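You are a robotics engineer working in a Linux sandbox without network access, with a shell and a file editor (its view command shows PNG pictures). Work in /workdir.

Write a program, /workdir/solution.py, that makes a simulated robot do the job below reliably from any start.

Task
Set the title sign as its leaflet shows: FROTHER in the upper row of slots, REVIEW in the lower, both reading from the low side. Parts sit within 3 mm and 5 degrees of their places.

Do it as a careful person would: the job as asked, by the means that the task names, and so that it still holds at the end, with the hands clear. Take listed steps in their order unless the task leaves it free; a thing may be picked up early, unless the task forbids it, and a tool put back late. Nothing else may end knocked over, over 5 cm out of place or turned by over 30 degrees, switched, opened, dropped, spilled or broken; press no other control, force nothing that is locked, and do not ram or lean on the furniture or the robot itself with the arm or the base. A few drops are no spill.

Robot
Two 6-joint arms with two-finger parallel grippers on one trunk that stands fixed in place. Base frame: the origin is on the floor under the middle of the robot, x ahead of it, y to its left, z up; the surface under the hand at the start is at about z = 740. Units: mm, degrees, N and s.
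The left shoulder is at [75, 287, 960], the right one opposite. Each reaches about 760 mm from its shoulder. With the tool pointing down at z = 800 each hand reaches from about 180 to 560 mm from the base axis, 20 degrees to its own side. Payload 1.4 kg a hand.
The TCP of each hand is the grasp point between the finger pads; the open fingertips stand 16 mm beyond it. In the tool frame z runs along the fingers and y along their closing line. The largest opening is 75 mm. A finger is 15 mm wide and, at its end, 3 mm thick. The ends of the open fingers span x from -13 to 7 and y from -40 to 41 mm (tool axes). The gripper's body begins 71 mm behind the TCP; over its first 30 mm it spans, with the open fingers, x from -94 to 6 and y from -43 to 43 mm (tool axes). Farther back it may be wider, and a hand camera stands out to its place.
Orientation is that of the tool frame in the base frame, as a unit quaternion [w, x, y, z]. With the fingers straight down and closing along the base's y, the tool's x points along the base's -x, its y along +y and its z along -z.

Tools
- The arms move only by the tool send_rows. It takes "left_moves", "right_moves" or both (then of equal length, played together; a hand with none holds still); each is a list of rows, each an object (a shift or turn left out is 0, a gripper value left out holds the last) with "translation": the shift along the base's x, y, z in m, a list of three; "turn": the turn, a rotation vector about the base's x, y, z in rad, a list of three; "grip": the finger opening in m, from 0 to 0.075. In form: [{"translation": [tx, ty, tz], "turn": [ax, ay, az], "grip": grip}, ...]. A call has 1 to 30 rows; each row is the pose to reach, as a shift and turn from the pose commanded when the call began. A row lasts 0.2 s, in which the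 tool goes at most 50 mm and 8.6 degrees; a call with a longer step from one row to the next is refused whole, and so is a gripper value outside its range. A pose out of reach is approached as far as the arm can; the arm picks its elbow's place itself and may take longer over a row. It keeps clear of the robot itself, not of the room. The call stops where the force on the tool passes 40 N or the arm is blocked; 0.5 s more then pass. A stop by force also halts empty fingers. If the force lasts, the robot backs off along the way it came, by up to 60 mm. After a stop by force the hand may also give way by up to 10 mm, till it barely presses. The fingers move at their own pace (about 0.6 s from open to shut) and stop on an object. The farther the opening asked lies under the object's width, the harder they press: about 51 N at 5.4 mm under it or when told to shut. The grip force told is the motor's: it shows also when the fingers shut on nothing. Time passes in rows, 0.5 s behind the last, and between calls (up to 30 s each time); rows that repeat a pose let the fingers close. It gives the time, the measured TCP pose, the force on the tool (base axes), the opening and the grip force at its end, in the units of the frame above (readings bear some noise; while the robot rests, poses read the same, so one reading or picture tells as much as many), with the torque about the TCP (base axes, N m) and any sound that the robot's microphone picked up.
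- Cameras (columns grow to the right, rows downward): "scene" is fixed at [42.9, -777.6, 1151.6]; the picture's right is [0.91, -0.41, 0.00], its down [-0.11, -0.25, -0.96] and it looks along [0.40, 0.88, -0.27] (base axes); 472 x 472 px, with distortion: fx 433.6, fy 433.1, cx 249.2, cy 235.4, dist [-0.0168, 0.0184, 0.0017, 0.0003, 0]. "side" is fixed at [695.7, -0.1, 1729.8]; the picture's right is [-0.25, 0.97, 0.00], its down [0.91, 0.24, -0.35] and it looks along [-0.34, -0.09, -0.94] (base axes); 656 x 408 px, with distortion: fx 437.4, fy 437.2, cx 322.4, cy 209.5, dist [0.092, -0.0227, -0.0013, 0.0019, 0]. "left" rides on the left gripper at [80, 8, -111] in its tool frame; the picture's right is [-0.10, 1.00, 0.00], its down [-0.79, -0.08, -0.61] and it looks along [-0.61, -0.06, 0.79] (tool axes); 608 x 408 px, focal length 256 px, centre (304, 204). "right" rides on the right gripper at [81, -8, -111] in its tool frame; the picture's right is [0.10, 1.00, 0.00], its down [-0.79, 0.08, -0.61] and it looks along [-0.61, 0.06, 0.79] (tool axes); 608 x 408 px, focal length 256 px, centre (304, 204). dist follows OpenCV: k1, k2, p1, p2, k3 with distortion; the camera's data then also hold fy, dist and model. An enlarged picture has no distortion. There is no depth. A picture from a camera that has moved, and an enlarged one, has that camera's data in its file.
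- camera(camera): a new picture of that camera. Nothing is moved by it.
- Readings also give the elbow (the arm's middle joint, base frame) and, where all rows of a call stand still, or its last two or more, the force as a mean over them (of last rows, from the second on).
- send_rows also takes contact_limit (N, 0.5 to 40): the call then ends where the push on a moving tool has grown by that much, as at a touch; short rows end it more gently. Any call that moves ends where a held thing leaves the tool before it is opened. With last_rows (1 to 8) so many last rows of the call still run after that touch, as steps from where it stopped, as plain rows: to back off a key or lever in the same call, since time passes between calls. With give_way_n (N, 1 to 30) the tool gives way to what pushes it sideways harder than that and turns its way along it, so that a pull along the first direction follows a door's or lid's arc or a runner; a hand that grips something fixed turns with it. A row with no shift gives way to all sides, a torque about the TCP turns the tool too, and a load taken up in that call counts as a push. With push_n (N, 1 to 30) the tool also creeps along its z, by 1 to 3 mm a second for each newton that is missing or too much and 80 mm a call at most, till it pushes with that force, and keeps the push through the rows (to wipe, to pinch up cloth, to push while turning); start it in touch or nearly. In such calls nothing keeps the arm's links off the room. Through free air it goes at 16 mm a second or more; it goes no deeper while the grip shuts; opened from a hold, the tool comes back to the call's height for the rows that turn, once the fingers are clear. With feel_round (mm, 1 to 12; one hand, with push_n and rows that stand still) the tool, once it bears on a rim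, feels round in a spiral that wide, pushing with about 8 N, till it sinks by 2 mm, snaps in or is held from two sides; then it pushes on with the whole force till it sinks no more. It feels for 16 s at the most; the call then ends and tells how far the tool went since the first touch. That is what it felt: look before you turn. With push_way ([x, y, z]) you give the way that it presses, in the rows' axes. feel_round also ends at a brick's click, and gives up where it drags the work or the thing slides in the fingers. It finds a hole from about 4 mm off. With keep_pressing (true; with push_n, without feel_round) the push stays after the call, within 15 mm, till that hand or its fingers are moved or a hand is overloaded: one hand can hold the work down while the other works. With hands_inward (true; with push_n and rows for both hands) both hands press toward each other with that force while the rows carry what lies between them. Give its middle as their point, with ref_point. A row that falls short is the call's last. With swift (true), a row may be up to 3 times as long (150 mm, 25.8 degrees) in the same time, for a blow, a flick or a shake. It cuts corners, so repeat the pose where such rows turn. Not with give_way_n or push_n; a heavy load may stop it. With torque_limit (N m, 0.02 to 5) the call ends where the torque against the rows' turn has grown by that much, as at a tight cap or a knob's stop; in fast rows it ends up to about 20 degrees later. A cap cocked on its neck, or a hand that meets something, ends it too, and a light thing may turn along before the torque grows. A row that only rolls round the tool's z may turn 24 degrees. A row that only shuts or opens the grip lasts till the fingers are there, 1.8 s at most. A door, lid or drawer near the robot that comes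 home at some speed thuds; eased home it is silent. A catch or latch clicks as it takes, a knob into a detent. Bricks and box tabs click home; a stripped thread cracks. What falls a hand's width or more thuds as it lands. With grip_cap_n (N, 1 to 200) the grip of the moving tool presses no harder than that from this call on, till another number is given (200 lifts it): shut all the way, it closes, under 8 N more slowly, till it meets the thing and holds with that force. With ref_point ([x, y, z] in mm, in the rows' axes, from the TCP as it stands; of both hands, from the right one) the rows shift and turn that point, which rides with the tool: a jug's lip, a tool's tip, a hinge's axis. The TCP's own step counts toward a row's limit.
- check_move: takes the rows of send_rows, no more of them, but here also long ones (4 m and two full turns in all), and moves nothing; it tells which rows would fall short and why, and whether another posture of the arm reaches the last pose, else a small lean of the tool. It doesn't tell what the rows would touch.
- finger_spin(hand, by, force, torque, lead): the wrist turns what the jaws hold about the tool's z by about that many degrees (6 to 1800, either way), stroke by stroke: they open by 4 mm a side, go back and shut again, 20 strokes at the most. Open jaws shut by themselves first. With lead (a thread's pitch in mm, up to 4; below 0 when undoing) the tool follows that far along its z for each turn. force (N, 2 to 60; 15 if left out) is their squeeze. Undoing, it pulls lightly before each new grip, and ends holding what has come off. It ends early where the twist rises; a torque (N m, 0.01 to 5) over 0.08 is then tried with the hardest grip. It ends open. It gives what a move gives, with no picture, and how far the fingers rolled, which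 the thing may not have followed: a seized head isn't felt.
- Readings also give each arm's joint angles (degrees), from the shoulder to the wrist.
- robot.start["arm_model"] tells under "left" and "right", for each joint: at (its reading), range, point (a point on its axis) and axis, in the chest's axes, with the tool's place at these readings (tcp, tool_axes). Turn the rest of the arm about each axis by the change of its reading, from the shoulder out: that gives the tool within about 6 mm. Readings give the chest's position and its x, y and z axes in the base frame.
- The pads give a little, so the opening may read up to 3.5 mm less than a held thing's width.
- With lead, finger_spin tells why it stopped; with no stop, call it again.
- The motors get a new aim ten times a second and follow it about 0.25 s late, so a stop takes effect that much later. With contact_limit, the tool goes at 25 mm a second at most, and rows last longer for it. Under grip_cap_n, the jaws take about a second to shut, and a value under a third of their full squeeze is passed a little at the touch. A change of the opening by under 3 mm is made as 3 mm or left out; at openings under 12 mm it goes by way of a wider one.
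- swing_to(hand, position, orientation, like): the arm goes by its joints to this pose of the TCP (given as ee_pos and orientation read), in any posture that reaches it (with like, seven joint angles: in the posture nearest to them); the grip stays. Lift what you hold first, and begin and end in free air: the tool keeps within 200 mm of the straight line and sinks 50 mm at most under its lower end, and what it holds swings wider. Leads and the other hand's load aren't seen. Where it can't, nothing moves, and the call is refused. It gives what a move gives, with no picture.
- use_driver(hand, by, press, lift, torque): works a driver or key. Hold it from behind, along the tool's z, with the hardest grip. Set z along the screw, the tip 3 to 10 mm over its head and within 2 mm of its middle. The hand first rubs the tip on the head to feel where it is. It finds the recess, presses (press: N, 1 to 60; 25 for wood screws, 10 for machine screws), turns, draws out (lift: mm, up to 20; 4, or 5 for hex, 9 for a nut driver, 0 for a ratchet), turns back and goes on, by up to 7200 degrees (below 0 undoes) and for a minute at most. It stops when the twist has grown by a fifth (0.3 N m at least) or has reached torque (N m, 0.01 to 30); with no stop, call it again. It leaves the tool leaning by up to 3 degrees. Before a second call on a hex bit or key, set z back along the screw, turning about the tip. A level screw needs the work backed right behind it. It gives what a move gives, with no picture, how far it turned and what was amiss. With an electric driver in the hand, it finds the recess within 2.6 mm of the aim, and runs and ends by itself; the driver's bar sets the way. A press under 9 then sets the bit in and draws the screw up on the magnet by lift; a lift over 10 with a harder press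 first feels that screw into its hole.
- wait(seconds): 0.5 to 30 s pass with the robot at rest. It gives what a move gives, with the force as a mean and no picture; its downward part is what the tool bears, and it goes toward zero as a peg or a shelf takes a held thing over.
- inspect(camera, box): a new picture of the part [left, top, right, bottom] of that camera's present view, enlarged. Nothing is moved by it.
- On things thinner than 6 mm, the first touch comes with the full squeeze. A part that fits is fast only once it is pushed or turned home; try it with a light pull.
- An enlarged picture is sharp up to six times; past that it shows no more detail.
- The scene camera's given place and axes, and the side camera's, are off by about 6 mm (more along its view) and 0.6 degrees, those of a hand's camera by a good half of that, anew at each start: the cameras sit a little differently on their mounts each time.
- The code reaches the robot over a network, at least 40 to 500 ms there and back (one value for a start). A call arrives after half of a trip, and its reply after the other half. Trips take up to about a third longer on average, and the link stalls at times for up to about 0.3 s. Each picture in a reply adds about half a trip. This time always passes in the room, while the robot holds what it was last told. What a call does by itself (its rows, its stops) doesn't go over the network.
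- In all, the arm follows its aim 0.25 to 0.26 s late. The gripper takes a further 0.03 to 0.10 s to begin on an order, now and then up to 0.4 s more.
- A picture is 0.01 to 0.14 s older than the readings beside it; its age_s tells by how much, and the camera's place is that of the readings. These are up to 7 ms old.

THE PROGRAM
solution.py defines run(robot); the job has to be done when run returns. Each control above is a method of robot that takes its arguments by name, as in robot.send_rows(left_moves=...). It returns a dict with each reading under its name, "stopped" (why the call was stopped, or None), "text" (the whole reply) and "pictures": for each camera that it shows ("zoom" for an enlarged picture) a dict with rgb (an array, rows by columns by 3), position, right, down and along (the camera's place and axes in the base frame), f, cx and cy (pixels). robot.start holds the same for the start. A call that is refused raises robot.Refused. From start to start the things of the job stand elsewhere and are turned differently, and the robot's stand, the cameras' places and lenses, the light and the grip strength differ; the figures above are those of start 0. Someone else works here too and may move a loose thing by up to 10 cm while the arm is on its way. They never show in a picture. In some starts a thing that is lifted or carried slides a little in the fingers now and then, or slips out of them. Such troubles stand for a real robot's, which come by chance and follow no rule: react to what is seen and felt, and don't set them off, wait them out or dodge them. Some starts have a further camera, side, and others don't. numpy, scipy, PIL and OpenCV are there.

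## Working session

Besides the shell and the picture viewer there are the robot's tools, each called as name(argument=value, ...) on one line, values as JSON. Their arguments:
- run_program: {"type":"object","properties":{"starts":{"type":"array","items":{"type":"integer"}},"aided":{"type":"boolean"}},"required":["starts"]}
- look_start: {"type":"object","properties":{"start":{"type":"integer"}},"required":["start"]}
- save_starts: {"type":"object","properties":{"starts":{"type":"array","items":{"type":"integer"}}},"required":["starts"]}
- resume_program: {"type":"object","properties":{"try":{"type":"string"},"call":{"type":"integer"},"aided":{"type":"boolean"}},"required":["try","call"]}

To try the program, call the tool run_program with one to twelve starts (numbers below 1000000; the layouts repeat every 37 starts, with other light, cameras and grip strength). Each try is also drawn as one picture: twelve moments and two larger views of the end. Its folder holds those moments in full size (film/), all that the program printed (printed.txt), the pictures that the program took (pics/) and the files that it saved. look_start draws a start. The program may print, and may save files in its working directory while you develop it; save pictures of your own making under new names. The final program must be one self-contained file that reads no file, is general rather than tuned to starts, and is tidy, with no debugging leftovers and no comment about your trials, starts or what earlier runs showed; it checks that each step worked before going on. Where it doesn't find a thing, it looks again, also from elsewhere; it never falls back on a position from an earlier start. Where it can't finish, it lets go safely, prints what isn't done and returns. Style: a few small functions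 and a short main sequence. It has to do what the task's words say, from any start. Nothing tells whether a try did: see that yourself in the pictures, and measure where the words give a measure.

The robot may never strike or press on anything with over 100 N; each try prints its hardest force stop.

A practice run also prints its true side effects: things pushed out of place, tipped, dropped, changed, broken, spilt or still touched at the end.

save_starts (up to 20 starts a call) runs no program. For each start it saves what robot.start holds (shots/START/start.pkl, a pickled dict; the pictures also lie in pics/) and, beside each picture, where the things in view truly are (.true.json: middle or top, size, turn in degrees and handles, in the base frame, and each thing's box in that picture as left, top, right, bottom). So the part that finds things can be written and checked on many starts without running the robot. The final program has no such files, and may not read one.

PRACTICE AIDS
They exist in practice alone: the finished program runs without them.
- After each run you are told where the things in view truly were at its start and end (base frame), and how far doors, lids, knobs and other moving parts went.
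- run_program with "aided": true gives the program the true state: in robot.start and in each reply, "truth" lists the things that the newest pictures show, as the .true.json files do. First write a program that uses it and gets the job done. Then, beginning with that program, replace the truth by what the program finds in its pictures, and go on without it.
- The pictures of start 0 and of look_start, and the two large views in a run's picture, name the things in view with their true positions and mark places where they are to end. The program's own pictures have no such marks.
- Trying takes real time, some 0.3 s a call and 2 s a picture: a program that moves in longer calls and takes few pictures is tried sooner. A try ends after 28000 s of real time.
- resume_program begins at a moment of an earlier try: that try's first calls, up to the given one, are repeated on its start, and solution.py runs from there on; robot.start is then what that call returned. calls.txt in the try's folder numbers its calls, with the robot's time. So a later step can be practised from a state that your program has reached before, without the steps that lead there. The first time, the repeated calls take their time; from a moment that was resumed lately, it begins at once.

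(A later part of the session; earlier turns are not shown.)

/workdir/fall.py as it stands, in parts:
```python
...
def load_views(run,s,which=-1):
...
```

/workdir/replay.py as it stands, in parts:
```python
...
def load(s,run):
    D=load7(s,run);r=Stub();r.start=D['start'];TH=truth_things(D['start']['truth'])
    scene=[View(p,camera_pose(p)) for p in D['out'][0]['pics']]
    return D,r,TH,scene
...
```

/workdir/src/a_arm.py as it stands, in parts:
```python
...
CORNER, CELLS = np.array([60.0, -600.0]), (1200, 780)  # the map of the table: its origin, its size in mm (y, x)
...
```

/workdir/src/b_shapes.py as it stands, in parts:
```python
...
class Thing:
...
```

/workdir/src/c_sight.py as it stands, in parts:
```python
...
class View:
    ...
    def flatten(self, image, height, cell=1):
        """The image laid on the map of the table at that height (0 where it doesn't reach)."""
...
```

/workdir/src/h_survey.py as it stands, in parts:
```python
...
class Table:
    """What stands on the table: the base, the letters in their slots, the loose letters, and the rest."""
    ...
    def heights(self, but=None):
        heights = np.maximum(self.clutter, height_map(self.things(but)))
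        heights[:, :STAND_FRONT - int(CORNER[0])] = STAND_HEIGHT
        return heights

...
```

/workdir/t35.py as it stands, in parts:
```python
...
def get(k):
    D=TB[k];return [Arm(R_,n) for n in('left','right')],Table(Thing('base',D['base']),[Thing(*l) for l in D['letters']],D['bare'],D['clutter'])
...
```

View /workdir/runs/026_start2/film.png

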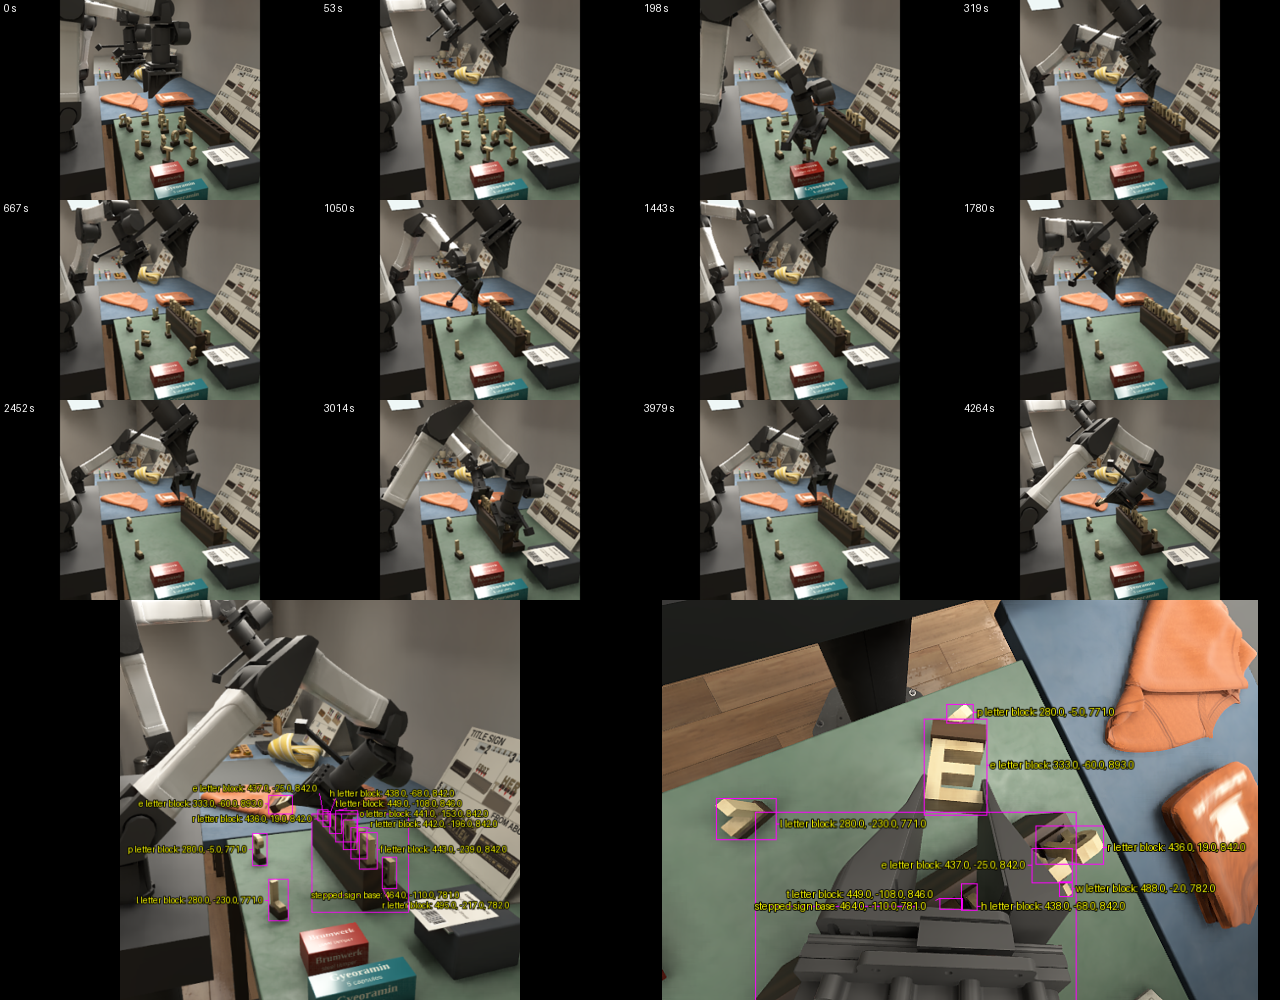

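```bash
cd /workdir; for s in 15 17; do echo "--- $s"; grep "TROUBLE\|SURVEY\|clamp \|blocker\|MISS" runs/026_start$s/log.txt | sed 's/np.float64//g' | cut -c1-150; done; ls -l --time-style=+%H:%M runs/026_start2/table*.pkl | awk '{print $6,$7}' | sort | tr '\n' ' '
```

```text
--- 15
56 SURVEY base [686.1  82.4] 92.1 seated  loose R(519,-233,-27) V(360,-199,44) I(596,-195,145) R(697,-169,158) T(529,-163,15) L(381,-124,-70) W(536,-1
69 RES F [(6.0), (12.0)] [0. 0.] [ 7.1 -3.2 11.3] MISS
74 RES F [(6.0), (12.0)] [-1.3  1.3] [ 5.8  1.3 11.8] MISS
79 RES F [(6.0), (12.0)] [-2.6  1.3] [ 6.4  2.  12. ] MISS
84 RES F [(6.0), (12.0)] [-3.9  0. ] [ 3.3 -2.3 11.9] MISS
89 RES F [(6.0), (12.0)] [-4.   1.3] [ 3.7  1.8 11.9] MISS
94 RES F [(6.0), (12.0)] [-4.   1.3] [ 4.7  1.4 11.9] MISS
99 RES F [(6.0), (12.0)] [-4.   1.3] [ 4.   1.7 12. ] MISS
104 RES F [(6.0), (12.0)] [-4.   1.3] [ 3.1 -1.1 11.8] MISS
104 TROUBLE the F doesn't go into its slot
110 TROUBLE a move ended early: stopped in row 18 (right hand): the held thing left the tool; the commanded pose is now the measured one
165 SURVEY base [685.9  82.4] 92.1 seated  loose R(518,-234,-27) V(359,-198,44) I(595,-195,145) R(697,-169,158) T(529,-163,16) L(381,-124,-70) W(535,-
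241 RES O [(6.0), (12.0)] [0. 0.] [ 1.2 -0.1  9.6] MISS
260 RES T [(6.0), (12.0)] [0. 0.] [ 0.4 -0.7  9.3] MISS
265 RES T [(6.0), (12.0)] [0. 0.] [ 0.3 -0.9  9.4] MISS
270 RES T [(6.0), (12.0)] [0. 0.] [ 0.3 -1.1  9.4] MISS
275 RES T [(6.0), (12.0)] [0. 0.] [ 1.3 -2.5 10.7] MISS
280 RES T [(6.0), (12.0)] [0.  1.3] [ 0.3 -1.   9.1] MISS
285 RES T [(6.0), (12.0)] [0.  1.3] [ 0.2 -1.1  9.2] MISS
290 RES T [(6.0), (12.0)] [0.  1.3] [ 0.4 -1.1  9.2] MISS
295 RES T [(6.0), (12.0)] [0.  1.3] [ 0.  -1.   9.4] MISS
295 TROUBLE the T doesn't go into its slot
356 SURVEY base [686.   81.9] 92.0 seated FRO loose R(519,-234,-27) V(360,-199,44) I(596,-195,145) R(698,-169,158) L(382,-124,-70) W(536,-101,147) E(4
377 TROUBLE a move ended early: stopped in row 6 (left hand): the held thing left the tool; the commanded pose is now the measured one
432 SURVEY base [686.   82.1] 92.0 seated FROT loose R(519,-234,-28) V(360,-197,44) I(596,-196,145) R(698,-169,158) L(381,-123,-70) W(536,-101,147) E(
485 clamp left 4.7 7 [130  64  24  54]
485 clamp right 6.6 2 [142  54 -30  58]
485 blocker V
497 blocker I
497 TROUBLE the I can't be moved out of the way
552 SURVEY base [685.9  81.9] 92.0 seated FROTHER loose I(596,-196,145) R(698,-170,158) L(381,-124,-70) W(536,-101,147) E(413,-70,151) V(368,-0,60) P(
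552 clamp left 4.9 4 [130  74  24  58]
552 clamp right 6.4 2 [142  54 -30  58]
552 blocker I
561 TROUBLE the I doesn't get down to the table
622 SURVEY base [685.8  82.1] 92.0 seated FROTHER loose R(698,-169,158) L(382,-123,-70) W(535,-101,147) E(413,-70,151) V(368,1,59) P(379,102,-75) E(40
622 clamp left 4.9 4 [130  74  24  58]
622 clamp right 6.5 2 [130  54 -30  58]
622 blocker W
631 TROUBLE the W doesn't get down to the table
737 SURVEY base [685.7  82.2] 92.0 seated FROTHER loose W(494,-174,90) R(698,-169,158) L(381,-123,-71) E(413,-69,151) V(368,1,60) P(379,103,-74) E(401
761 clamp left 4.6 7 [130  64  24  54]
761 clamp right 6.4 2 [142  54 -30  58]
761 blocker W
772 TROUBLE the W doesn't get down to the table
833 SURVEY base [685.9  82. ] 92.0 seated FROTHER loose W(543,-199,-0) R(698,-169,158) L(381,-123,-70) E(412,-70,151) V(367,-0,59) P(379,102,-74) I(54
833 clamp left 4.9 4 [130  74  24  58]
833 clamp right 6.4 2 [142  54 -30  58]
833 blocker W
843 TROUBLE the W doesn't get down to the table
905 SURVEY base [685.7  82.2] 92.0 seated FROTHER loose W(493,-176,-0) R(698,-169,158) L(381,-123,-70) E(413,-70,151) V(367,-0,60) P(379,102,-74) I(54
905 clamp left 4.9 7 [130  64  24  54]
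905 clamp right 6.4 2 [142  54 -30  58]
905 blocker W
917 blocker E
926 TROUBLE the E doesn't get down to the table
988 SURVEY base [685.8  82.2] 92.0 seated FROTHER loose R(698,-169,158) E(544,-150,30) L(381,-124,-70) V(368,-0,59) P(379,102,-75) I(545,127,90) W(345
988 clamp left 4.8 7 [130  64  24  54]
988 clamp right 6.4 2 [142  54 -30  58]
988 blocker E
997 TROUBLE the E doesn't get down to the table
1058 SURVEY base [685.8  82.2] 92.0 seated FROTHER loose E(494,-172,-0) R(698,-169,158) L(381,-123,-71) V(368,0,60) P(379,102,-74) I(546,127,90) E(401
1058 clamp left 4.9 7 [130  64  24  54]
1058 TROUBLE the right hand can't move the base
1156 SURVEY base [685.8  82.1] 92.0 seated FROTHER loose E(493,-172,0) R(698,-170,158) L(381,-123,-70) V(368,0,60) P(379,102,-75) I(545,127,90) W(345,
1156 clamp left 4.9 4 [130  74  24  58]
1156 clamp right 6.4 2 [142  54 -30  58]
1156 blocker E
1165 TROUBLE the E doesn't get down to the table
1226 SURVEY base [685.8  82.1] 92.0 seated FROTHER loose E(545,-226,1) R(698,-169,158) L(381,-125,-70) V(368,-1,60) P(379,101,-75) I(545,126,90) W(345
1226 clamp left 4.9 4 [130  74  24  58]
1226 clamp right 6.4 2 [142  54 -30  58]
1226 blocker E
1226 TROUBLE the E can't be moved out of the way
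1280 SURVEY base [685.9  81.9] 92.0 seated FROTHER loose E(545,-225,0) R(698,-169,158) L(381,-124,-71) V(368,-0,60) P(380,102,-75) I(546,126,90) W(346
1280 clamp left 4.8 4 [130  74  24  58]
1280 clamp right 6.3 2 [142  54 -30  58]
1280 blocker E
1292 blocker I
1304 blocker E
1304 TROUBLE the E can't be moved out of the way
1359 TROUBLE the left camera doesn't find the sign base
--- 17
56 SURVEY base [ 609.1 -120.4] 90.5 seated  loose E(516,-352,71) T(513,-295,124) V(400,-281,2) R(466,-226,-123) L(385,-213,-71) E(349,-158,-143) F(446
161 clamp left 2.3 10 [142  54   0  54]
161 clamp right 3.0 7 [142  64 -12  34]
161 blocker R
288 SURVEY base [ 518.8 -116.3] 89.0 seated FROTHER loose E(514,-352,71) V(398,-282,3) L(382,-213,-71) E(347,-158,-143) W(367,-95,59) P(383,13,-75) R(
301 RES R [(6.0), (5.0)] [0. 0.] [-1.3 -2.6 12.2] MISS
362 RES I [(6.0), (0.0)] [0. 0.] [-1.7 -1.  11. ] MISS
409 RES W [(6.0), (-8.0)] [0. 0.] [-12.7  -2.1  22.2] MISS
599 SURVEY base [ 517.3 -115.2] 88.9 seated FROTHER loose L(381,-212,-71) P(382,14,-75)
781 SURVEY base [ 518.1 -114.2] 88.9 seated FROTHER loose L(382,-212,-71) P(383,15,-75)
963 SURVEY base [ 514.2 -114.8] 88.8 seated FROTHER loose L(378,-212,-71) P(379,14,-75)
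963 clamp left 2.4 10 [142  54   6  54]
963 clamp right 2.9 7 [142  64 -12  34]
1025 TROUBLE the left camera doesn't find the sign base
1111 TROUBLE the left camera doesn't find the sign base
1297 SURVEY base [ 594.9 -113.1] 89.0 seated FROTHER loose L(377,-210,-71) P(379,16,-75)
1297 clamp left 2.3 10 [142  54   0  54]
1297 clamp right 2.5 10 [142  64  -6  34]
1454 SURVEY base [ 504.8 -100.8] 87.3 seated FROTHERRV loose L(377,-200,-72) P(381,26,-76)
1454 clamp left 2.4 10 [142  54   6  54]
1454 clamp right 2.8 10 [142  64  -6  34]
1517 TROUBLE the left camera doesn't find the sign base
1703 SURVEY base [593.8 -98.6] 88.1 seated FROTHEREW loose L(375,-196,-72) P(380,29,-76)
1703 clamp left 2.3 10 [142  54   6  46]
1703 clamp right 2.5 10 [142  64  -6  34]
1766 TROUBLE the left camera doesn't find the sign base
1952 SURVEY base [516.9 -93.5] 88.5 seated FROTHER loose L(373,-197,-72) P(379,29,-76)
1952 clamp left 2.4 10 [142  54   6  50]
1952 clamp right 3.1 7 [142  64 -12  34]
2014 TROUBLE the left camera doesn't find the sign base
2200 SURVEY base [594.2 -90.4] 88.5 seated FROTHERR loose L(371,-194,-73) P(378,32,-76)
2200 clamp left 2.3 10 [142  54   0  50]
2200 clamp right 2.6 10 [142  64  -6  34]
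2357 SURVEY base [ 495.9 -106.3] 89.0 seated FROTHER loose L(386,-217,-71) P(386,10,-75)
2357 clamp left 2.3 10 [142  54   0  54]
2357 clamp right 2.6 7 [142  64  -6  34]
14:42 runs/026_start2/table56.pkl 14:53 runs/026_start2/table255.pkl 15:00 runs/026_start2/table390.pkl 15:32 runs/026_start2/table635.pkl 16:01 runs/026_start2/table773.pkl 16:15 runs/026_start2/table867.pkl 16:36 runs/026_start2/table1023.pkl 17:01 runs/026_start2/table1179.pkl 17:23 runs/026_start2/table1334.pkl 17:44 runs/026_start2/table1491.pkl 18:05 runs/026_start2/table1646.pkl 18:16 runs/026_start2/table1760.pkl 18:35 runs/026_start2/table1915.pkl 18:53 runs/026_start2/table2072.pkl 19:11 runs/026_start2/table2227.pkl 19:28 runs/026_start2/table2383.pkl 
```

```bash
cd /workdir; cat t52.py sh.py rec.py; sed -n 1,30p fall.py; grep "^635 slot\|^1023 slot\|^1023 named\|^2383 named\|^2383 slot" runs/026_start2/log.txt | cut -c1-130 | awk 'NR<=200' | grep "(1, \|named" | head -40
```

```text
from rec import *
import numpy as np
np.set_printoptions(precision=1,suppress=True,linewidth=200)
_,R=load_rec(*sys.argv[1:3])
for n in range(int(sys.argv[3]),int(sys.argv[4])):
    m,k,r=R[n]
    if 'left_ee_pos' in r: print(n,m,'%.0f'%r['t'],*[np.array(r[h+'_'+q]) for h in('left','right') for q in('ee_pos','wrist_force')],r['stopped'] or '',[l for l in r['text'].split('\n') if 'sound' in l or 'hear' in l])
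    else:
        b=[t for t in r.get('truth',[]) if 'sign base' in t['name']]
        if b: print(n,m,b[0]['centre'],b[0]['yaw'])
import sys,cv2,glob,numpy as np
d=glob.glob('runs/%s_start%s'%(sys.argv[1],sys.argv[2]))[0];n=[int(a) for a in sys.argv[3:]]
ims=[cv2.resize(cv2.imread('%s/d%03d.jpg'%(d,i)),(608,408))[::-1,::-1].copy() for i in n]
for i,im in zip(n,ims): cv2.putText(im,str(i),(5,25),0,.8,(255,0,0),2)
k=3 if len(ims)>4 else 2 if len(ims)>1 else 1;ims+=[ims[0]*0]*(-len(ims)%k)
cv2.imwrite('v/a.jpg',np.vstack([np.hstack(ims[i:i+k]) for i in range(0,len(ims),k)]),[1,88])
import pickle,glob,sys
def load_rec(run,s):
    d=glob.glob('/workdir/runs/%s_start%s'%(run,s))[0];f=open(d+'/rec.pkl','rb');R=[None]
    while True:
        try: R.append(pickle.load(f))
        except EOFError: return d,R
if __name__=='__main__':
    d,R=load_rec(*sys.argv[1:3])
    for n in sys.argv[3:]: print(n,R[int(n)][0],R[int(n)][2]['text'][:900])
from core import *
from rec import load_rec
import pickle,time
def load_views(run,s,which=-1):
    d=glob.glob(f'/workdir/runs/{run}_start{s}')[0];f=sorted(glob.glob(d+'/views*.pkl'),key=lambda x:int(x.split('views')[-1][:-4]))[which]
    bp,V=pickle.load(open(f,'rb'));out=[]
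    for v in V:
        w=View(dict(rgb=cv2.imdecode(v['png'],1),f=v['f'],cx=v['c'][0]+.5,cy=v['c'][1]+.5),v['pose']);w.hand,w.table=v['hand'],v['table'];out.append(w)
    n=int(f.split('views')[-1][:-4]);_,R=load_rec(run,s);T={}
    for r in R[max(n-50,1):n+1]:
        for t in r[2].get('truth',[]):
            if 'letter' in t['name'] or 'sign base' in t['name']: T[(t['name'],*np.round(np.array(t['centre'])/6))]=t
    T=list(T.values());tb=[t for t in T if 'base' in t['name']][0];W=bp@inv(standing(*tb['centre'][:2],tb['yaw']))
    L=[]
    for t in T:
        if 'letter' in t['name']:
            c=apply(W,np.array([t['centre']]))[0]
            if not any(l[0]==t['name'][0].upper() and norm(l[1]-c)<5 for l in L): L.append((t['name'][0].upper(),c,t.get('tilt',0),t['yaw']))
    return out,Thing('base',bp),L
if __name__=='__main__':
    V,base,L=load_views(*sys.argv[1:3]);print(len(V))
    for l in L: print(l)
    idx=[int(a) for a in sys.argv[3:]]
    sheet([cv2.resize(bright(V[i].rgb),(608,408))[::-1,::-1] for i in idx]+[cv2.cvtColor(np.uint8(255*cv2.resize(colours(V[i])[...,0],(608,408))[::-1,::-1]),cv2.COLOR_GRAY2BGR) for i in idx],len(idx))
635 slot (1, 0) s0.40 n3084 472.0 [ 0.3 -0.9  1.  -0.5 -0.2 -0. ]
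635 slot (1, 1) s0.33 n3541 294.2 [ 0.2 -0.7  1.1 -0.3  0.1 -0. ]
635 slot (1, 2) s0.33 n3336 273.6 [-0.4 -0.6  1.1 -0.6  0.5 -0.3]
635 slot (1, 3) s0.36 n2554 269.4 [-0.9 -0.1  1.1 -0.1  0.5 -0.5]
635 slot (1, 4) s0.34 n3299 312.5 [ 0.3 -0.2  1.1  0.  -0.3  0.4]
635 slot (1, 5) s0.39 n3682 523.0 [ 0.8 -0.3  1.3  0.  -0.5 -0.3]
1023 slot (1, 0) s0.39 n2405 336.1 [-0.  -0.7  1.4 -0.4  0.1  0.1]
1023 slot (1, 1) s0.29 n2915 123.0 [ 0.4 -0.9  1.2 -0.5  0.   0.6]
1023 slot (1, 2) s0.29 n2913 109.5 [-0.3 -1.1  1.4 -1.   0.5 -0.4]
1023 slot (1, 3) s0.29 n2303 83.2 [-0.2 -0.   1.2 -0.1  0.  -0.2]
1023 slot (1, 4) s0.30 n2970 149.9 [ 0.  -0.1  1.2  0.  -0.   0.3]
1023 slot (1, 5) s0.35 n3339 319.0 [ 0.1 -0.3  1.2 -0.2 -0.1  1.1]
1023 named L:1471/+507 P:1563/+151 F:1758/+197 R:1787/+285 O:1711/+1068 T:1714/+855 H:1894/+779 E:1689/+207 R:1508/+262
2383 slot (1, 0) s0.47 n3162 693.1 [-0.4 -0.4  1.   0.1  0.2  0. ]
2383 slot (1, 1) s0.40 n3642 552.0 [-0.2 -0.3  0.9 -0.   0.2 -0.7]
2383 slot (1, 2) s0.38 n3460 440.4 [ 0.4 -0.2  0.8  0.1 -0.1  0.5]
2383 slot (1, 3) s0.40 n2610 384.8 [ 0.4 -0.3  0.9 -0.4 -0.  -0.3]
2383 slot (1, 4) s0.39 n3435 472.4 [ 0.4  0.1  1.   0.   0.  -0.3]
2383 slot (1, 5) s0.41 n3935 624.9 [ 0.6  0.2  1.1 -0.2 -0.3 -0.1]
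2383 named L:2098/+633 P:2508/+205 F:1746/+178 R:1730/+258 O:1628/+1001 T:1587/+751 H:1692/+676 E:1794/+249 R:1754/+314 R:691/+43
```

```bash
cd /workdir; awk '$1>=2383' runs/026_start2/log.txt | grep -v "slot\|spot\|named" | cut -c1-200; python3 t52.py 026 2 2384 2395; echo; awk '$1>=552 && $1<=562' runs/026_start15/log.txt | grep -v "slot\|spot\|named\|SURVEY" | cut -c1-200; python3 t52.py 026 15 555 568;  awk '$1>=622 && $1<=632' runs/026_start15/log.txt | grep -v "slot\|spot\|named\|SURVEY" | cut -c1-200; python3 t52.py 026 15 628 638
```

```text
2383 SURVEY base [ 461.7 -118.6] 91.6 seated FROTHERREVWI loose L(277,-240,-71) P(277,-14,-74) E(491,-182,-89)
2383 ===== E 1 right 32.0 tilt 17.8  start 0.0 [ 490.5 -182.4  750.9] -> [ 340. -100.  740.]
2385 locate base F R O T R V I E s0.70 n574 [-2.1 -0.2 -0.4  0.1  0.   0.1] #117
2386 high 1.4
2386 at grasp [-0.4 -0.8  1.4  0.1  0.  -0. ]
2387 opening 31.2 32.0
2389 convey [957. 958. 958. 907. 824.]
2391 in hand E s0.65 n109 [ 3.8 40.1 34.6 59.1 -1.8 -1. ] #118
2392 down [-17.   -4.3  92.4  -3.2   6.5  -1.1]
2392 TROUBLE the E doesn't get down to the table
2384 send_rows 4243 [ 380.8  358.4 1088.7] [1.  0.5 1.1] [ 487.6 -169.7  861.7] [-0.9 -1.3 -0.3]  []
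2385 inspect [464.0, -110.0, 781.0] 92.0
2386 send_rows 4248 [ 380.7  358.4 1088.7] [ 0.2 -0.2  0.2] [ 489.7 -171.7  813.6] [-0.1  0.   0.4]  []
2387 send_rows 4250 [ 380.7  358.4 1088.7] [ 0.1 -0.6  0.2] [ 489.7 -171.6  813.7] [0.4 0.1 0.5]  []
2388 send_rows 4251 [ 380.7  358.4 1088.6] [ 0.3  0.3 -0.3] [ 485.4 -172.8  836.9] [ 1.1  0.3 -1.5]  []
2389 inspect [464.0, -110.0, 781.0] 92.0
2390 send_rows 4257 [ 380.6  358.5 1088.6] [-0.2 -0.1  0.9] [335.7 -83.6 831.5] [-1.2 -1.1  0. ]  []
2391 inspect [464.0, -110.0, 781.0] 92.0
2392 send_rows 4262 [ 380.6  358.5 1088.6] [ 0.2 -1.   0.5] [347.  -75.9 883.5] [-7.4 -6.  33.5]  []
2393 send_rows 4263 [ 380.7  358.3 1088.4] [ 0.7 -0.3 -0.6] [343.6 -75.5 900.5] [-0.5 -1.3  5.2] stopped in row 1 (right hand): the arm was blocked (hand on something outside); the commanded pose is now the measured one []
2394 send_rows 4264 [ 380.7  358.3 1088.4] [-0.2 -0.6  0.5] [349.7 -73.4 912.2] [-1.  -0.5 -0.9]  []

552 clamp left 4.9 4 [130  74  24  58]
552 clamp right 6.4 2 [142  54 -30  58]
552 blocker I
552 ===== I 1 right 12 tilt 30.0  start 0.0 [ 595.9 -195.8  739.8] -> [ 540. -275.  740.]
554 locate I s0.72 n173 [-1.  -0.2  1.   0.1  0.9  0.1] #135
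555 high 0.2
555 at grasp [ 0.9  0.7  0.1  0.1 -0.2  0.1]
556 opening 11.2 12
558 in hand I s0.63 n135 [-1.   1.3 -0.3  0.6 -0.2  0.2] #136
558 convey [895. 904. 896.]
560 in hand I s0.64 n136 [ 1.6 -0.2  0.  -0.1 -1.7  0.1] #137
561 down [-67.1  -1.5  66.2  -0.3  14.3   0. ]
561 TROUBLE the I doesn't get down to the table
555 send_rows 1302 [ 381.3  360.7 1088.5] [ 0.5 -0.6 -0.3] [ 588.1 -204.   788.6] [-0.2  0.3 -0.6]  []
556 send_rows 1304 [ 381.3  360.7 1088.5] [0.4 0.4 0.6] [ 588.4 -204.2  788.9] [-1.  -0.6 -0.6]  []
557 send_rows 1305 [ 381.3  360.7 1088.5] [0.5 0.1 0.8] [ 584.7 -204.9  809.8] [ 1.9 -0.2 -1.1]  []
558 inspect [687.0, 73.0, 781.0] 91.0
559 send_rows 1311 [ 381.2  360.7 1088.5] [ 0.9 -0.3  0.4] [ 536.5 -283.1  859.9] [-8.1  0.1 15. ]  []
560 inspect [687.0, 73.0, 781.0] 91.0
561 send_rows 1314 [ 381.2  360.7 1088.5] [ 0.6  0.  -0.1] [ 584.8 -283.4  847. ] [-2.4 -0.1 12.8]  []
562 send_rows 1315 [ 381.2  360.7 1088.5] [0.  0.9 1. ] [ 585.  -283.4  846.8] [-2.  -0.9 11.8]  []
563 swing_to 1316 [ 381.3  360.3 1088.5] [0.5 1.3 0.7] [ 585.  -283.4  846.8] [-0.7 -0.9 13.3]  []
564 send_rows 1318 [ 381.2  360.2 1088.4] [-0.3 -0.2  1.2] [ 584.4 -281.6  954.3] [-0.8  0.4 -1.4]  []
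565 swing_to 1319 [ 381.2  360.3 1088.4] [0.9 0.5 0.3] [ 584.7 -282.9  955.4] [-0.9  0.  -0.4]  []
566 inspect [687.0, 73.0, 781.0] 91.0
567 send_rows 1326 [ 381.1  360.2 1088.3] [ 1.1 -0.2  0.5] [ 549.1 -210.8  802.8] [ 0.2 -0.1  0.3]  []
622 clamp left 4.9 4 [130  74  24  58]
622 clamp right 6.5 2 [130  54 -30  58]
622 blocker W
622 ===== W 1 right 12 tilt 21.1  start 0.0 [ 535.5 -100.8  740.2] -> [ 540. -275.  740.]
624 locate W s0.72 n213 [-0.2  0.1  0.9 -0.1  0.4  0.6] #140
625 high -3.0
625 at grasp [ 1.8  2.6 -3.   0.4 -0.3  0.1]
626 opening 11.2 12
628 in hand W s0.69 n139 [-0.4  2.  -0.9 -0.5 -0.   0.6] #141
628 convey [824. 851. 852. 852. 824.]
630 in hand W s0.69 n133 [-0.1  0.1 -0.3  0.2 -0.2  0.1] #142
631 down [ 2.  -3.4 13.2 -0.3 -0.2  0. ]
631 TROUBLE the W doesn't get down to the table
628 inspect [687.0, 73.0, 781.0] 91.0
629 send_rows 1444 [ 381.4  360.4 1089.1] [0.2 0.5 0.3] [ 534.5 -288.2  819.4] [-1.5 -0.5 -0.4]  []
630 inspect [687.0, 73.0, 781.0] 91.0
631 send_rows 1447 [ 381.3  360.4 1089.2] [0.5 0.2 0.1] [ 531.7 -288.3  802.9] [-3.2  0.4  6.3]  []
632 send_rows 1448 [ 381.3  360.4 1089.2] [ 0.  -0.4 -0.2] [ 531.6 -288.3  802.8] [-2.9  0.1  6.9]  []
633 swing_to 1450 [ 381.4  359.8 1089.2] [ 0.8  1.3 -0.7] [ 531.6 -288.3  802.7] [-4.  -0.1  6.2]  []
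634 send_rows 1452 [ 381.4  359.8 1089.3] [ 0.4  0.2 -1.7] [ 531.9 -288.2  963.2] [ 0.   0.6 -0.4]  []
635 swing_to 1453 [ 381.4  359.8 1089.3] [-0.3  1.2 -0.4] [ 533.3 -288.1  967.9] [-0.7  0.2 -0.7]  []
636 inspect [687.0, 73.0, 781.0] 91.0
637 send_rows 1460 [ 381.5  359.9 1089.5] [ 1.  -0.2 -0.2] [ 489.3 -179.   821.8] [-0.8  0.8 -0.9]  []
```

View /workdir/runs/026_start15/film.png

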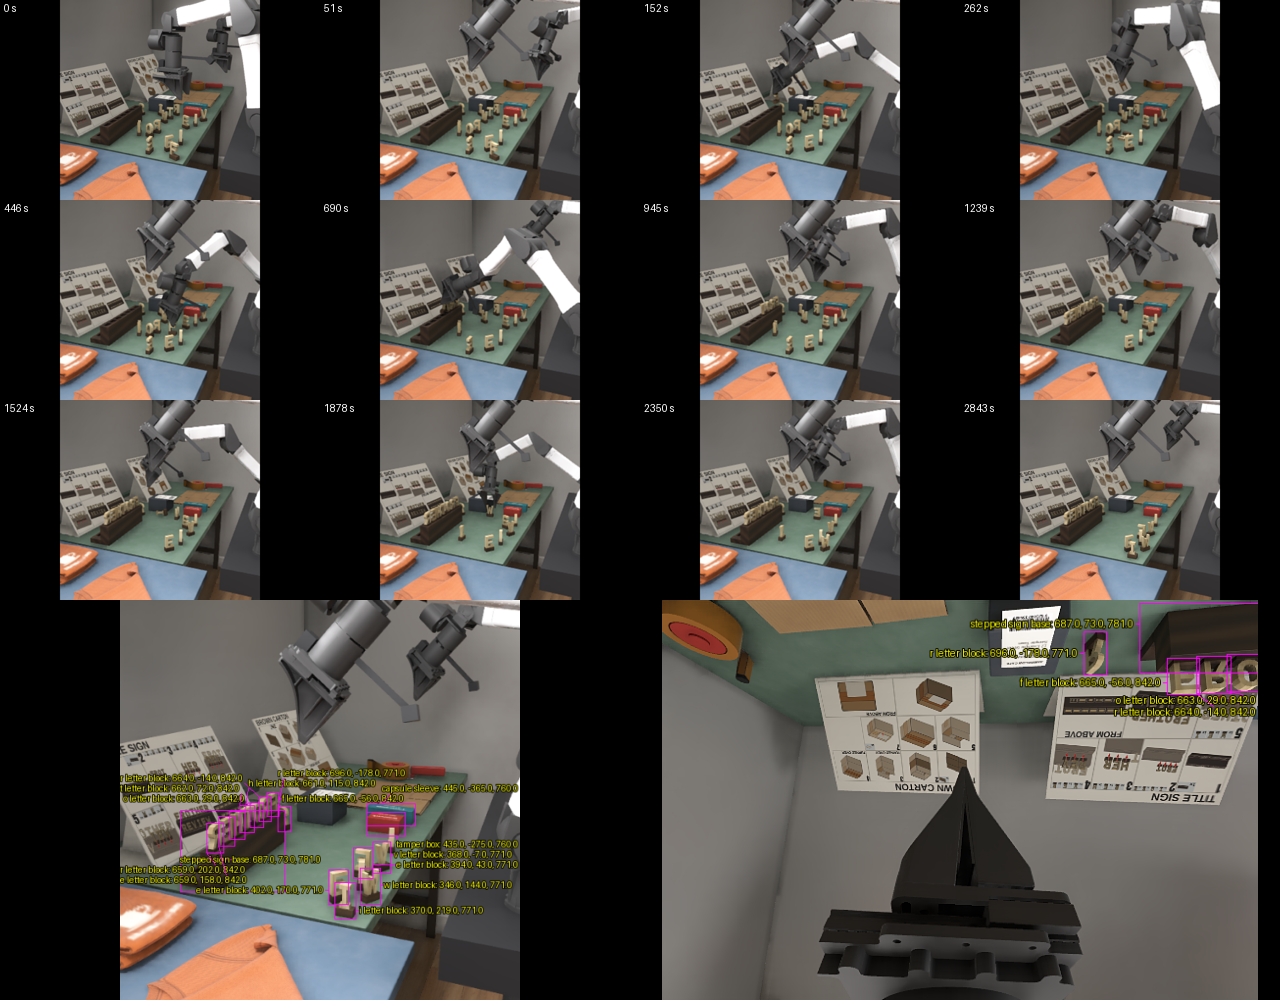

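```bash
cd /workdir; cat core.py | head -30; cat > t60.py <<'EOF'
from fall import *
run,s,n=sys.argv[1:4]
T=pickle.load(open(f'runs/{run}_start{s}/table{n}.pkl','rb'))
t=Table(Thing('base',T['base']),[Thing(*l) for l in T['letters']],T['bare'],T['clutter'])
h=t.heights();im=np.dstack([h*2,T['bare']*90,T['clutter']*3]).astype(np.uint8)
fs=sorted(int(x.split('views')[-1][:-4]) for x in glob.glob(f'runs/{run}_start{s}/views*.pkl'))
V,base,L=load_views(run,s,fs.index(int(n)))
flat=np.median([np.where(v.flatten(np.ones(v.rgb.shape[:2],np.float32),0)[...,None]>0,v.flatten(v.rgb,0),np.nan) for v in V][:1],0)
S=np.array([np.where(v.flatten(np.ones(v.rgb.shape[:2],np.float32),0,2)[...,None]>0,v.flatten(v.rgb,0,2),np.nan) for v in V],np.float32)
flat=cv2.resize(np.nan_to_num(np.nanmedian(S,0)).astype(np.uint8)[...,::-1],CELLS[::-1])
out=np.hstack([im,flat])
for p in sys.argv[4:]:
    x,y=map(float,p.split(','))
    for o in(0,CELLS[1]): cv2.circle(out,(int(x-CORNER[0])+o,int(y-CORNER[1])),6,(255,255,255),2)
cv2.imwrite('v/a.jpg',out[:1000][::-1])
EOF
OMP_NUM_THREADS=1 python3 t60.py 026 15 552 540,-275 2>&1 | grep -v Warn; cp v/a.jpg v/b.jpg; python3 sh.py 026 15 137 142
```

```text
import glob,os,sys
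_skip=os.environ.get('UPTO','z')
def LOG(*a):
    if os.environ.get('V'): print(*['s%.2f n%d'%(x.support,x.count) if isinstance(x,Fit) else '%.1f'%x if isinstance(x,float) else x for x in a if not isinstance(x,(View,list))])
def SURVEYED(T): pass
def VIEWS(*a): pass
for _f in sorted(glob.glob('/workdir/src/?_*.py')):
    if os.path.basename(_f)[0]<=_skip: exec(compile(open(_f).read(),_f,'exec'))
np.set_printoptions(precision=2,suppress=True,linewidth=200)
def bright(rgb): return (255*(rgb[:,:,::-1]/255.)**0.6).astype(np.uint8).copy()
def draw(v,things,others=(),im=None,col=(0,0,255),r=10):
    if im is None: im=bright(v.rgb)
    for t in things:
        for x,y in outline(v,t,list(others)+list(things))[1]: cv2.circle(im,(int(x*16),int(y*16)),r,col,-1,cv2.LINE_AA,4)
    return im
def deg6(P): d=untwist(P);return np.r_[d[:3],np.degrees(d[3:])]
def truth_things(truth):
    out=[]
    for t in truth:
        if 'centre' not in t: continue
        if 'sign base' in t['name']: out.insert(0,Thing('base',standing(*t['centre'][:2],t['yaw'])))
        elif 'letter block' in t['name']: out.append(Thing(t['name'][0].upper(),standing(*t['centre'][:2],t['yaw'])))
    return out
def sheet(ims,n,path='/workdir/v/a.jpg',scale=1):
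    ims=list(ims)+[ims[0]*0]*(-len(ims)%n)
    im=np.vstack([np.hstack(ims[i:i+n]) for i in range(0,len(ims),n)])
    cv2.imwrite(path,cv2.resize(im,None,fx=scale,fy=scale,interpolation=cv2.INTER_AREA),[1,88])
  flat=cv2.resize(np.nan_to_num(np.nanmedian(S,0)).astype(np.uint8)[...,::-1],CELLS[::-1])
```

View /workdir/v/b.jpg

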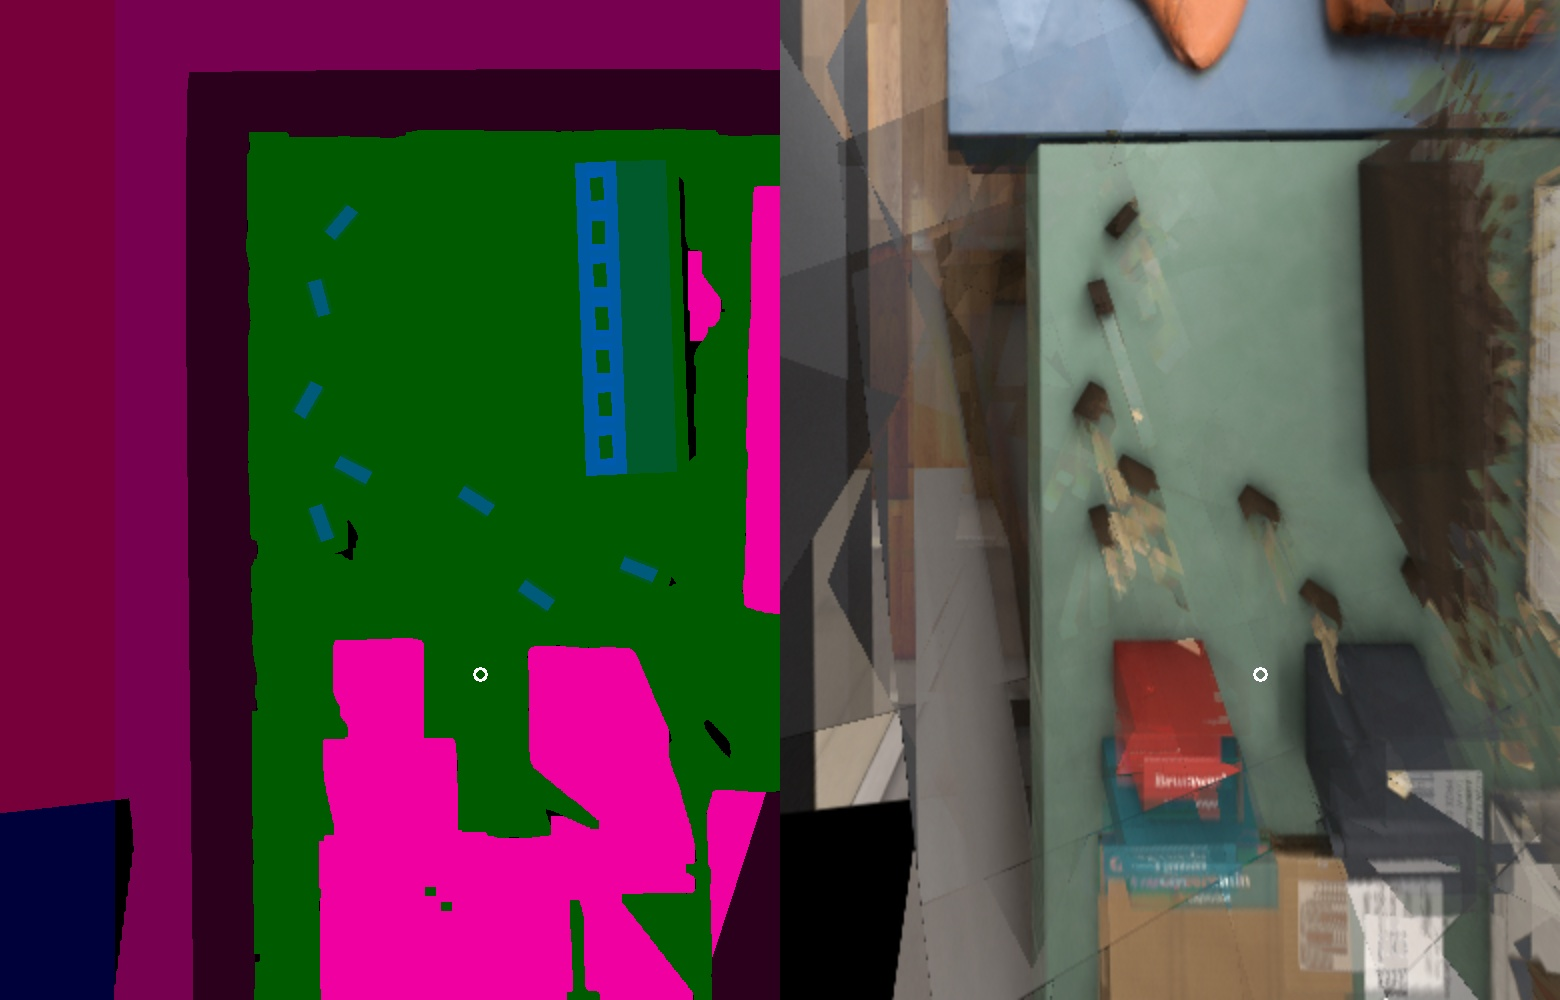

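View /workdir/v/a.jpg

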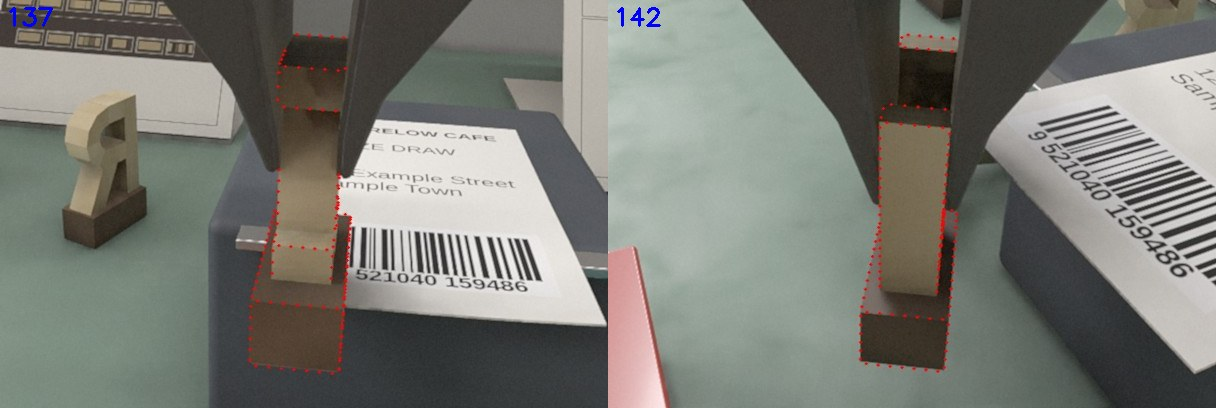

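```bash
cd /workdir; cat t35.py | head -30; python3 - <<'EOF'
import pickle,glob,json
for k in range(26):
    f=glob.glob(f'/workdir/shots/{k}/pics/*side*.true.json')+glob.glob(f'/workdir/shots/{k}/pics/*scene*.true.json')+glob.glob(f'/workdir/shots/{k}/*.true.json')
    T=[]
    for x in f:
        j=json.load(open(x));T+=j if isinstance(j,list) else j.get('things',[])
    b=[t for t in T if 'sign base' in t['name']]
    print(k,b[0]['centre'][:2] if b else None,b[0]['yaw'] if b else None,[r.split('/')[-1][:3] for r in sorted(glob.glob(f'/workdir/runs/*_start{k}'))][-4:],end=' | ')
EOF
echo; awk '$1>=56 && $1<=80 || $1>=245 && $1<=266' runs/026_start15/log.txt | grep -v "slot\|spot\|named\|SURVEY" | sed 's/np.float64//g'| cut -c1-150
```

```text
from core import *
import pickle,time
class R_: start=pickle.load(open('/workdir/runs/020_start0/start.pkl','rb'))
TB=pickle.load(open('/workdir/cache/tables.pkl','rb'))
def get(k):
    D=TB[k];return [Arm(R_,n) for n in('left','right')],Table(Thing('base',D['base']),[Thing(*l) for l in D['letters']],D['bare'],D['clutter'])
if __name__=='__main__':
  for k in sorted(TB)[int(sys.argv[1])::2]:
    arms,T=get(k);t=time.time();line=[]
    for p in PLACES:
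        c=wanted(p);res=[(route(arms,T,l,T.goals(p)),l) for l in T.loose if l.name==c]
        (cost,g,to),l=min(res,key=lambda x:x[0][0]);line.append('%s%.0f'%(c,cost)+('(%.0f,%.0f,%.0f)'%(*l.pose[:2,3],heading(l.pose)) if cost>7.5 else ''))
        T.loose.remove(l);T.seated[p]=Thing(c,T.goals(p)[0])
    print(k,'%.0f'%T.base.pose[0,3],'REV'*int(heading(T.base.pose)>0),*line,'%.0fs'%(time.time()-t),flush=True)
0 [559.0, -8.0] -89.0 ['018', '019', '020', '021'] | 1 [581.0, -119.0] -92.0 [] | 2 [596.0, -142.0] 92.0 ['005', '007', '025', '026'] | 3 [557.0, -93.0] -91.0 ['011', '024'] | 4 [613.0, -162.0] -82.0 [] | 5 [617.0, -180.0] -96.0 [] | 6 [565.0, -26.0] -88.0 ['020', '022', '023'] | 7 [577.0, -58.0] -85.0 ['023', '025'] | 8 [590.0, -187.0] -89.0 ['003', '007'] | 9 [567.0, -90.0] -88.0 ['017', '018', '019', '024'] | 10 [540.0, -30.0] -90.0 ['006', '023'] | 11 [590.0, -130.0] -90.0 [] | 12 [558.0, 5.0] 81.0 ['025', '026'] | 13 [490.0, -30.0] -90.0 ['024'] | 14 [587.0, -38.0] -91.0 ['007', '023', '025'] | 15 [687.0, 73.0] 92.0 ['007', '011', '026'] | 16 [548.0, -77.0] -82.0 ['007', '020', '021'] | 17 [604.0, -137.0] 91.0 ['026'] | 18 [609.0, -211.0] -80.0 ['024'] | 19 [688.0, -75.0] -91.0 [] | 20 [542.0, 19.0] 79.0 [] | 21 [582.0, 4.0] -88.0 ['007'] | 22 [565.0, -54.0] -87.0 ['020', '024'] | 23 [577.0, -57.0] -90.0 [] | 24 [490.0, -30.0] -90.0 [] | 25 [624.0, -258.0] -89.0 [] | 
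56 ===== F 1 right 32.0 tilt 54.0  start 0.0 [359.  234.  739.9] -> [665.9 -47.5 810. ]
59 locate F s0.75 n164 [ 3.  -2.   3.8 -0.6 -0.2  1.3] #1
60 high 1.0
60 at grasp [ 0.1 -0.6  1.  -0.2  0.1 -0.1]
61 opening 31.2 32.0
63 in hand F s0.74 n147 [ 0.2 -0.  -1.2  0.5 -0.   0.2] #2
63 convey [883. 886. 886. 882. 886. 886. 906. 906.]
66 locate base s0.76 n153 [ 0.9  1.5  1.7  1.4 -0.2  0. ] #3
66 in hand F s0.72 n156 [ 0.  -0.1  0.  -0.1  0.   0.3] #4
66 offset [-0.3  2.2 28.  -1.   0.3  0.3] True
69 locate base s0.73 n111 [-1.2 -1.1 -0.1 -0.3  0.1 -0.3] #5
69 in hand F s0.59 n156 [ 0.1 -0.   0.   0.1 -0.1  1.2] #6
69 offset [ 7.1 -3.2 11.3 -1.4 -1.   1.6] True
69 RES F [(6.0), (12.0)] [0. 0.] [ 7.1 -3.2 11.3] MISS
71 locate base s0.75 n150 [ 1.8  0.4  1.6  0.1 -0.1  0.2] #7
71 in hand F s0.72 n157 [-0.1  0.1 -0.   0.1  0.1 -1.2] #8
71 offset [-2.7  1.3 30.4  0.3  0.4 -1.2] True
74 locate base s0.73 n110 [-2.4 -2.  -2.  -0.3  0.  -0.2] #9
74 in hand F s0.64 n152 [-0.1  1.   0.2  0.2  0.1 -0.1] #10
74 offset [ 5.8  1.3 11.8 -1.  -0.7  0.2] True
74 RES F [(6.0), (12.0)] [-1.3  1.3] [ 5.8  1.3 11.8] MISS
76 locate base s0.75 n149 [ 2.7  2.8  0.6  0.4 -0.   0.2] #11
76 in hand F s0.68 n156 [ 0.1 -0.7 -0.1  0.3 -0.1  0.2] #12
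76 offset [-3.1 -1.  31.3  0.2  0.1 -0. ] True
79 locate base s0.74 n110 [-2.5 -2.3 -1.3 -0.4  0.  -0.1] #13
79 in hand F s0.64 n157 [-0.   0.6  0.1 -0.3  0.  -0.2] #14
79 offset [ 6.4  2.  12.  -1.5 -0.5  0.3] True
79 RES F [(6.0), (12.0)] [-2.6  1.3] [ 6.4  2.  12. ] MISS
246 locate base F R s0.60 n327 [-1.  -2.9 -1.6  0.2  0.2 -1.4] #65
246 in hand O s0.69 n148 [-0.  -0.5 -0.1 -1.5 -0.  -0.3] #66
246 offset [ 0.2 -0.5  5.  -2.8 -0.4  0.7] True
246 RES O [(6.0), (12.0)] [0. 0.] [ 0.2 -0.5  5. ] 
248 ===== T 1 left 32.0 tilt 54.0  start 0.0 [ 529.2 -163.3  739.8] -> [660.9  81.5 810. ]
251 locate T s0.61 n139 [-5.1 -3.9  5.1 -1.1  0.5 -1.8] #67
252 high -0.1
252 at grasp [ 0.5 -0.2 -0.1 -0.2 -0.2  0.1]
253 opening 30.9 32.0
255 in hand T s0.66 n122 [ 0.3  0.1  0.8  0.1 -0.2 -1.2] #68
255 convey [877. 885. 901. 951. 956. 950.]
257 locate base R O s0.56 n484 [-0.3  1.7  3.1  0.6  0.1  1.2] #69
257 in hand T s0.71 n141 [ 0.2 -0.   0.  -0.1  0.2  1.4] #70
257 offset [ 1.4  0.  28.3 -0.3 -0.1  0. ] True
260 locate base R O s0.56 n354 [-1.9 -1.6 -0.5 -0.8  0.4  0.1] #71
260 in hand T s0.68 n125 [ 0.1  0.5  0.   0.1 -0.1  0.5] #72
260 offset [ 0.4 -0.7  9.3 -0.2  0.   0.4] True
260 RES T [(6.0), (12.0)] [0. 0.] [ 0.4 -0.7  9.3] MISS
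262 locate base R O s0.57 n483 [ 1.   1.7 -0.2  0.7 -0.3 -0.2] #73
262 in hand T s0.66 n141 [-0.1 -0.4 -0.  -0.3  0.2 -0.8] #74
262 offset [-0.3 -0.8 30.4 -0.8  0.5 -0.6] True
265 locate base R O s0.58 n374 [-0.7 -1.6  0.4 -0.7  0.3  0.1] #75
265 in hand T s0.68 n126 [ 0.1  0.7  0.   0.6 -0.1  0.6] #76
265 offset [ 0.3 -0.9  9.4  0.3 -0.1  0.4] True
265 RES T [(6.0), (12.0)] [0. 0.] [ 0.3 -0.9  9.4] MISS
```

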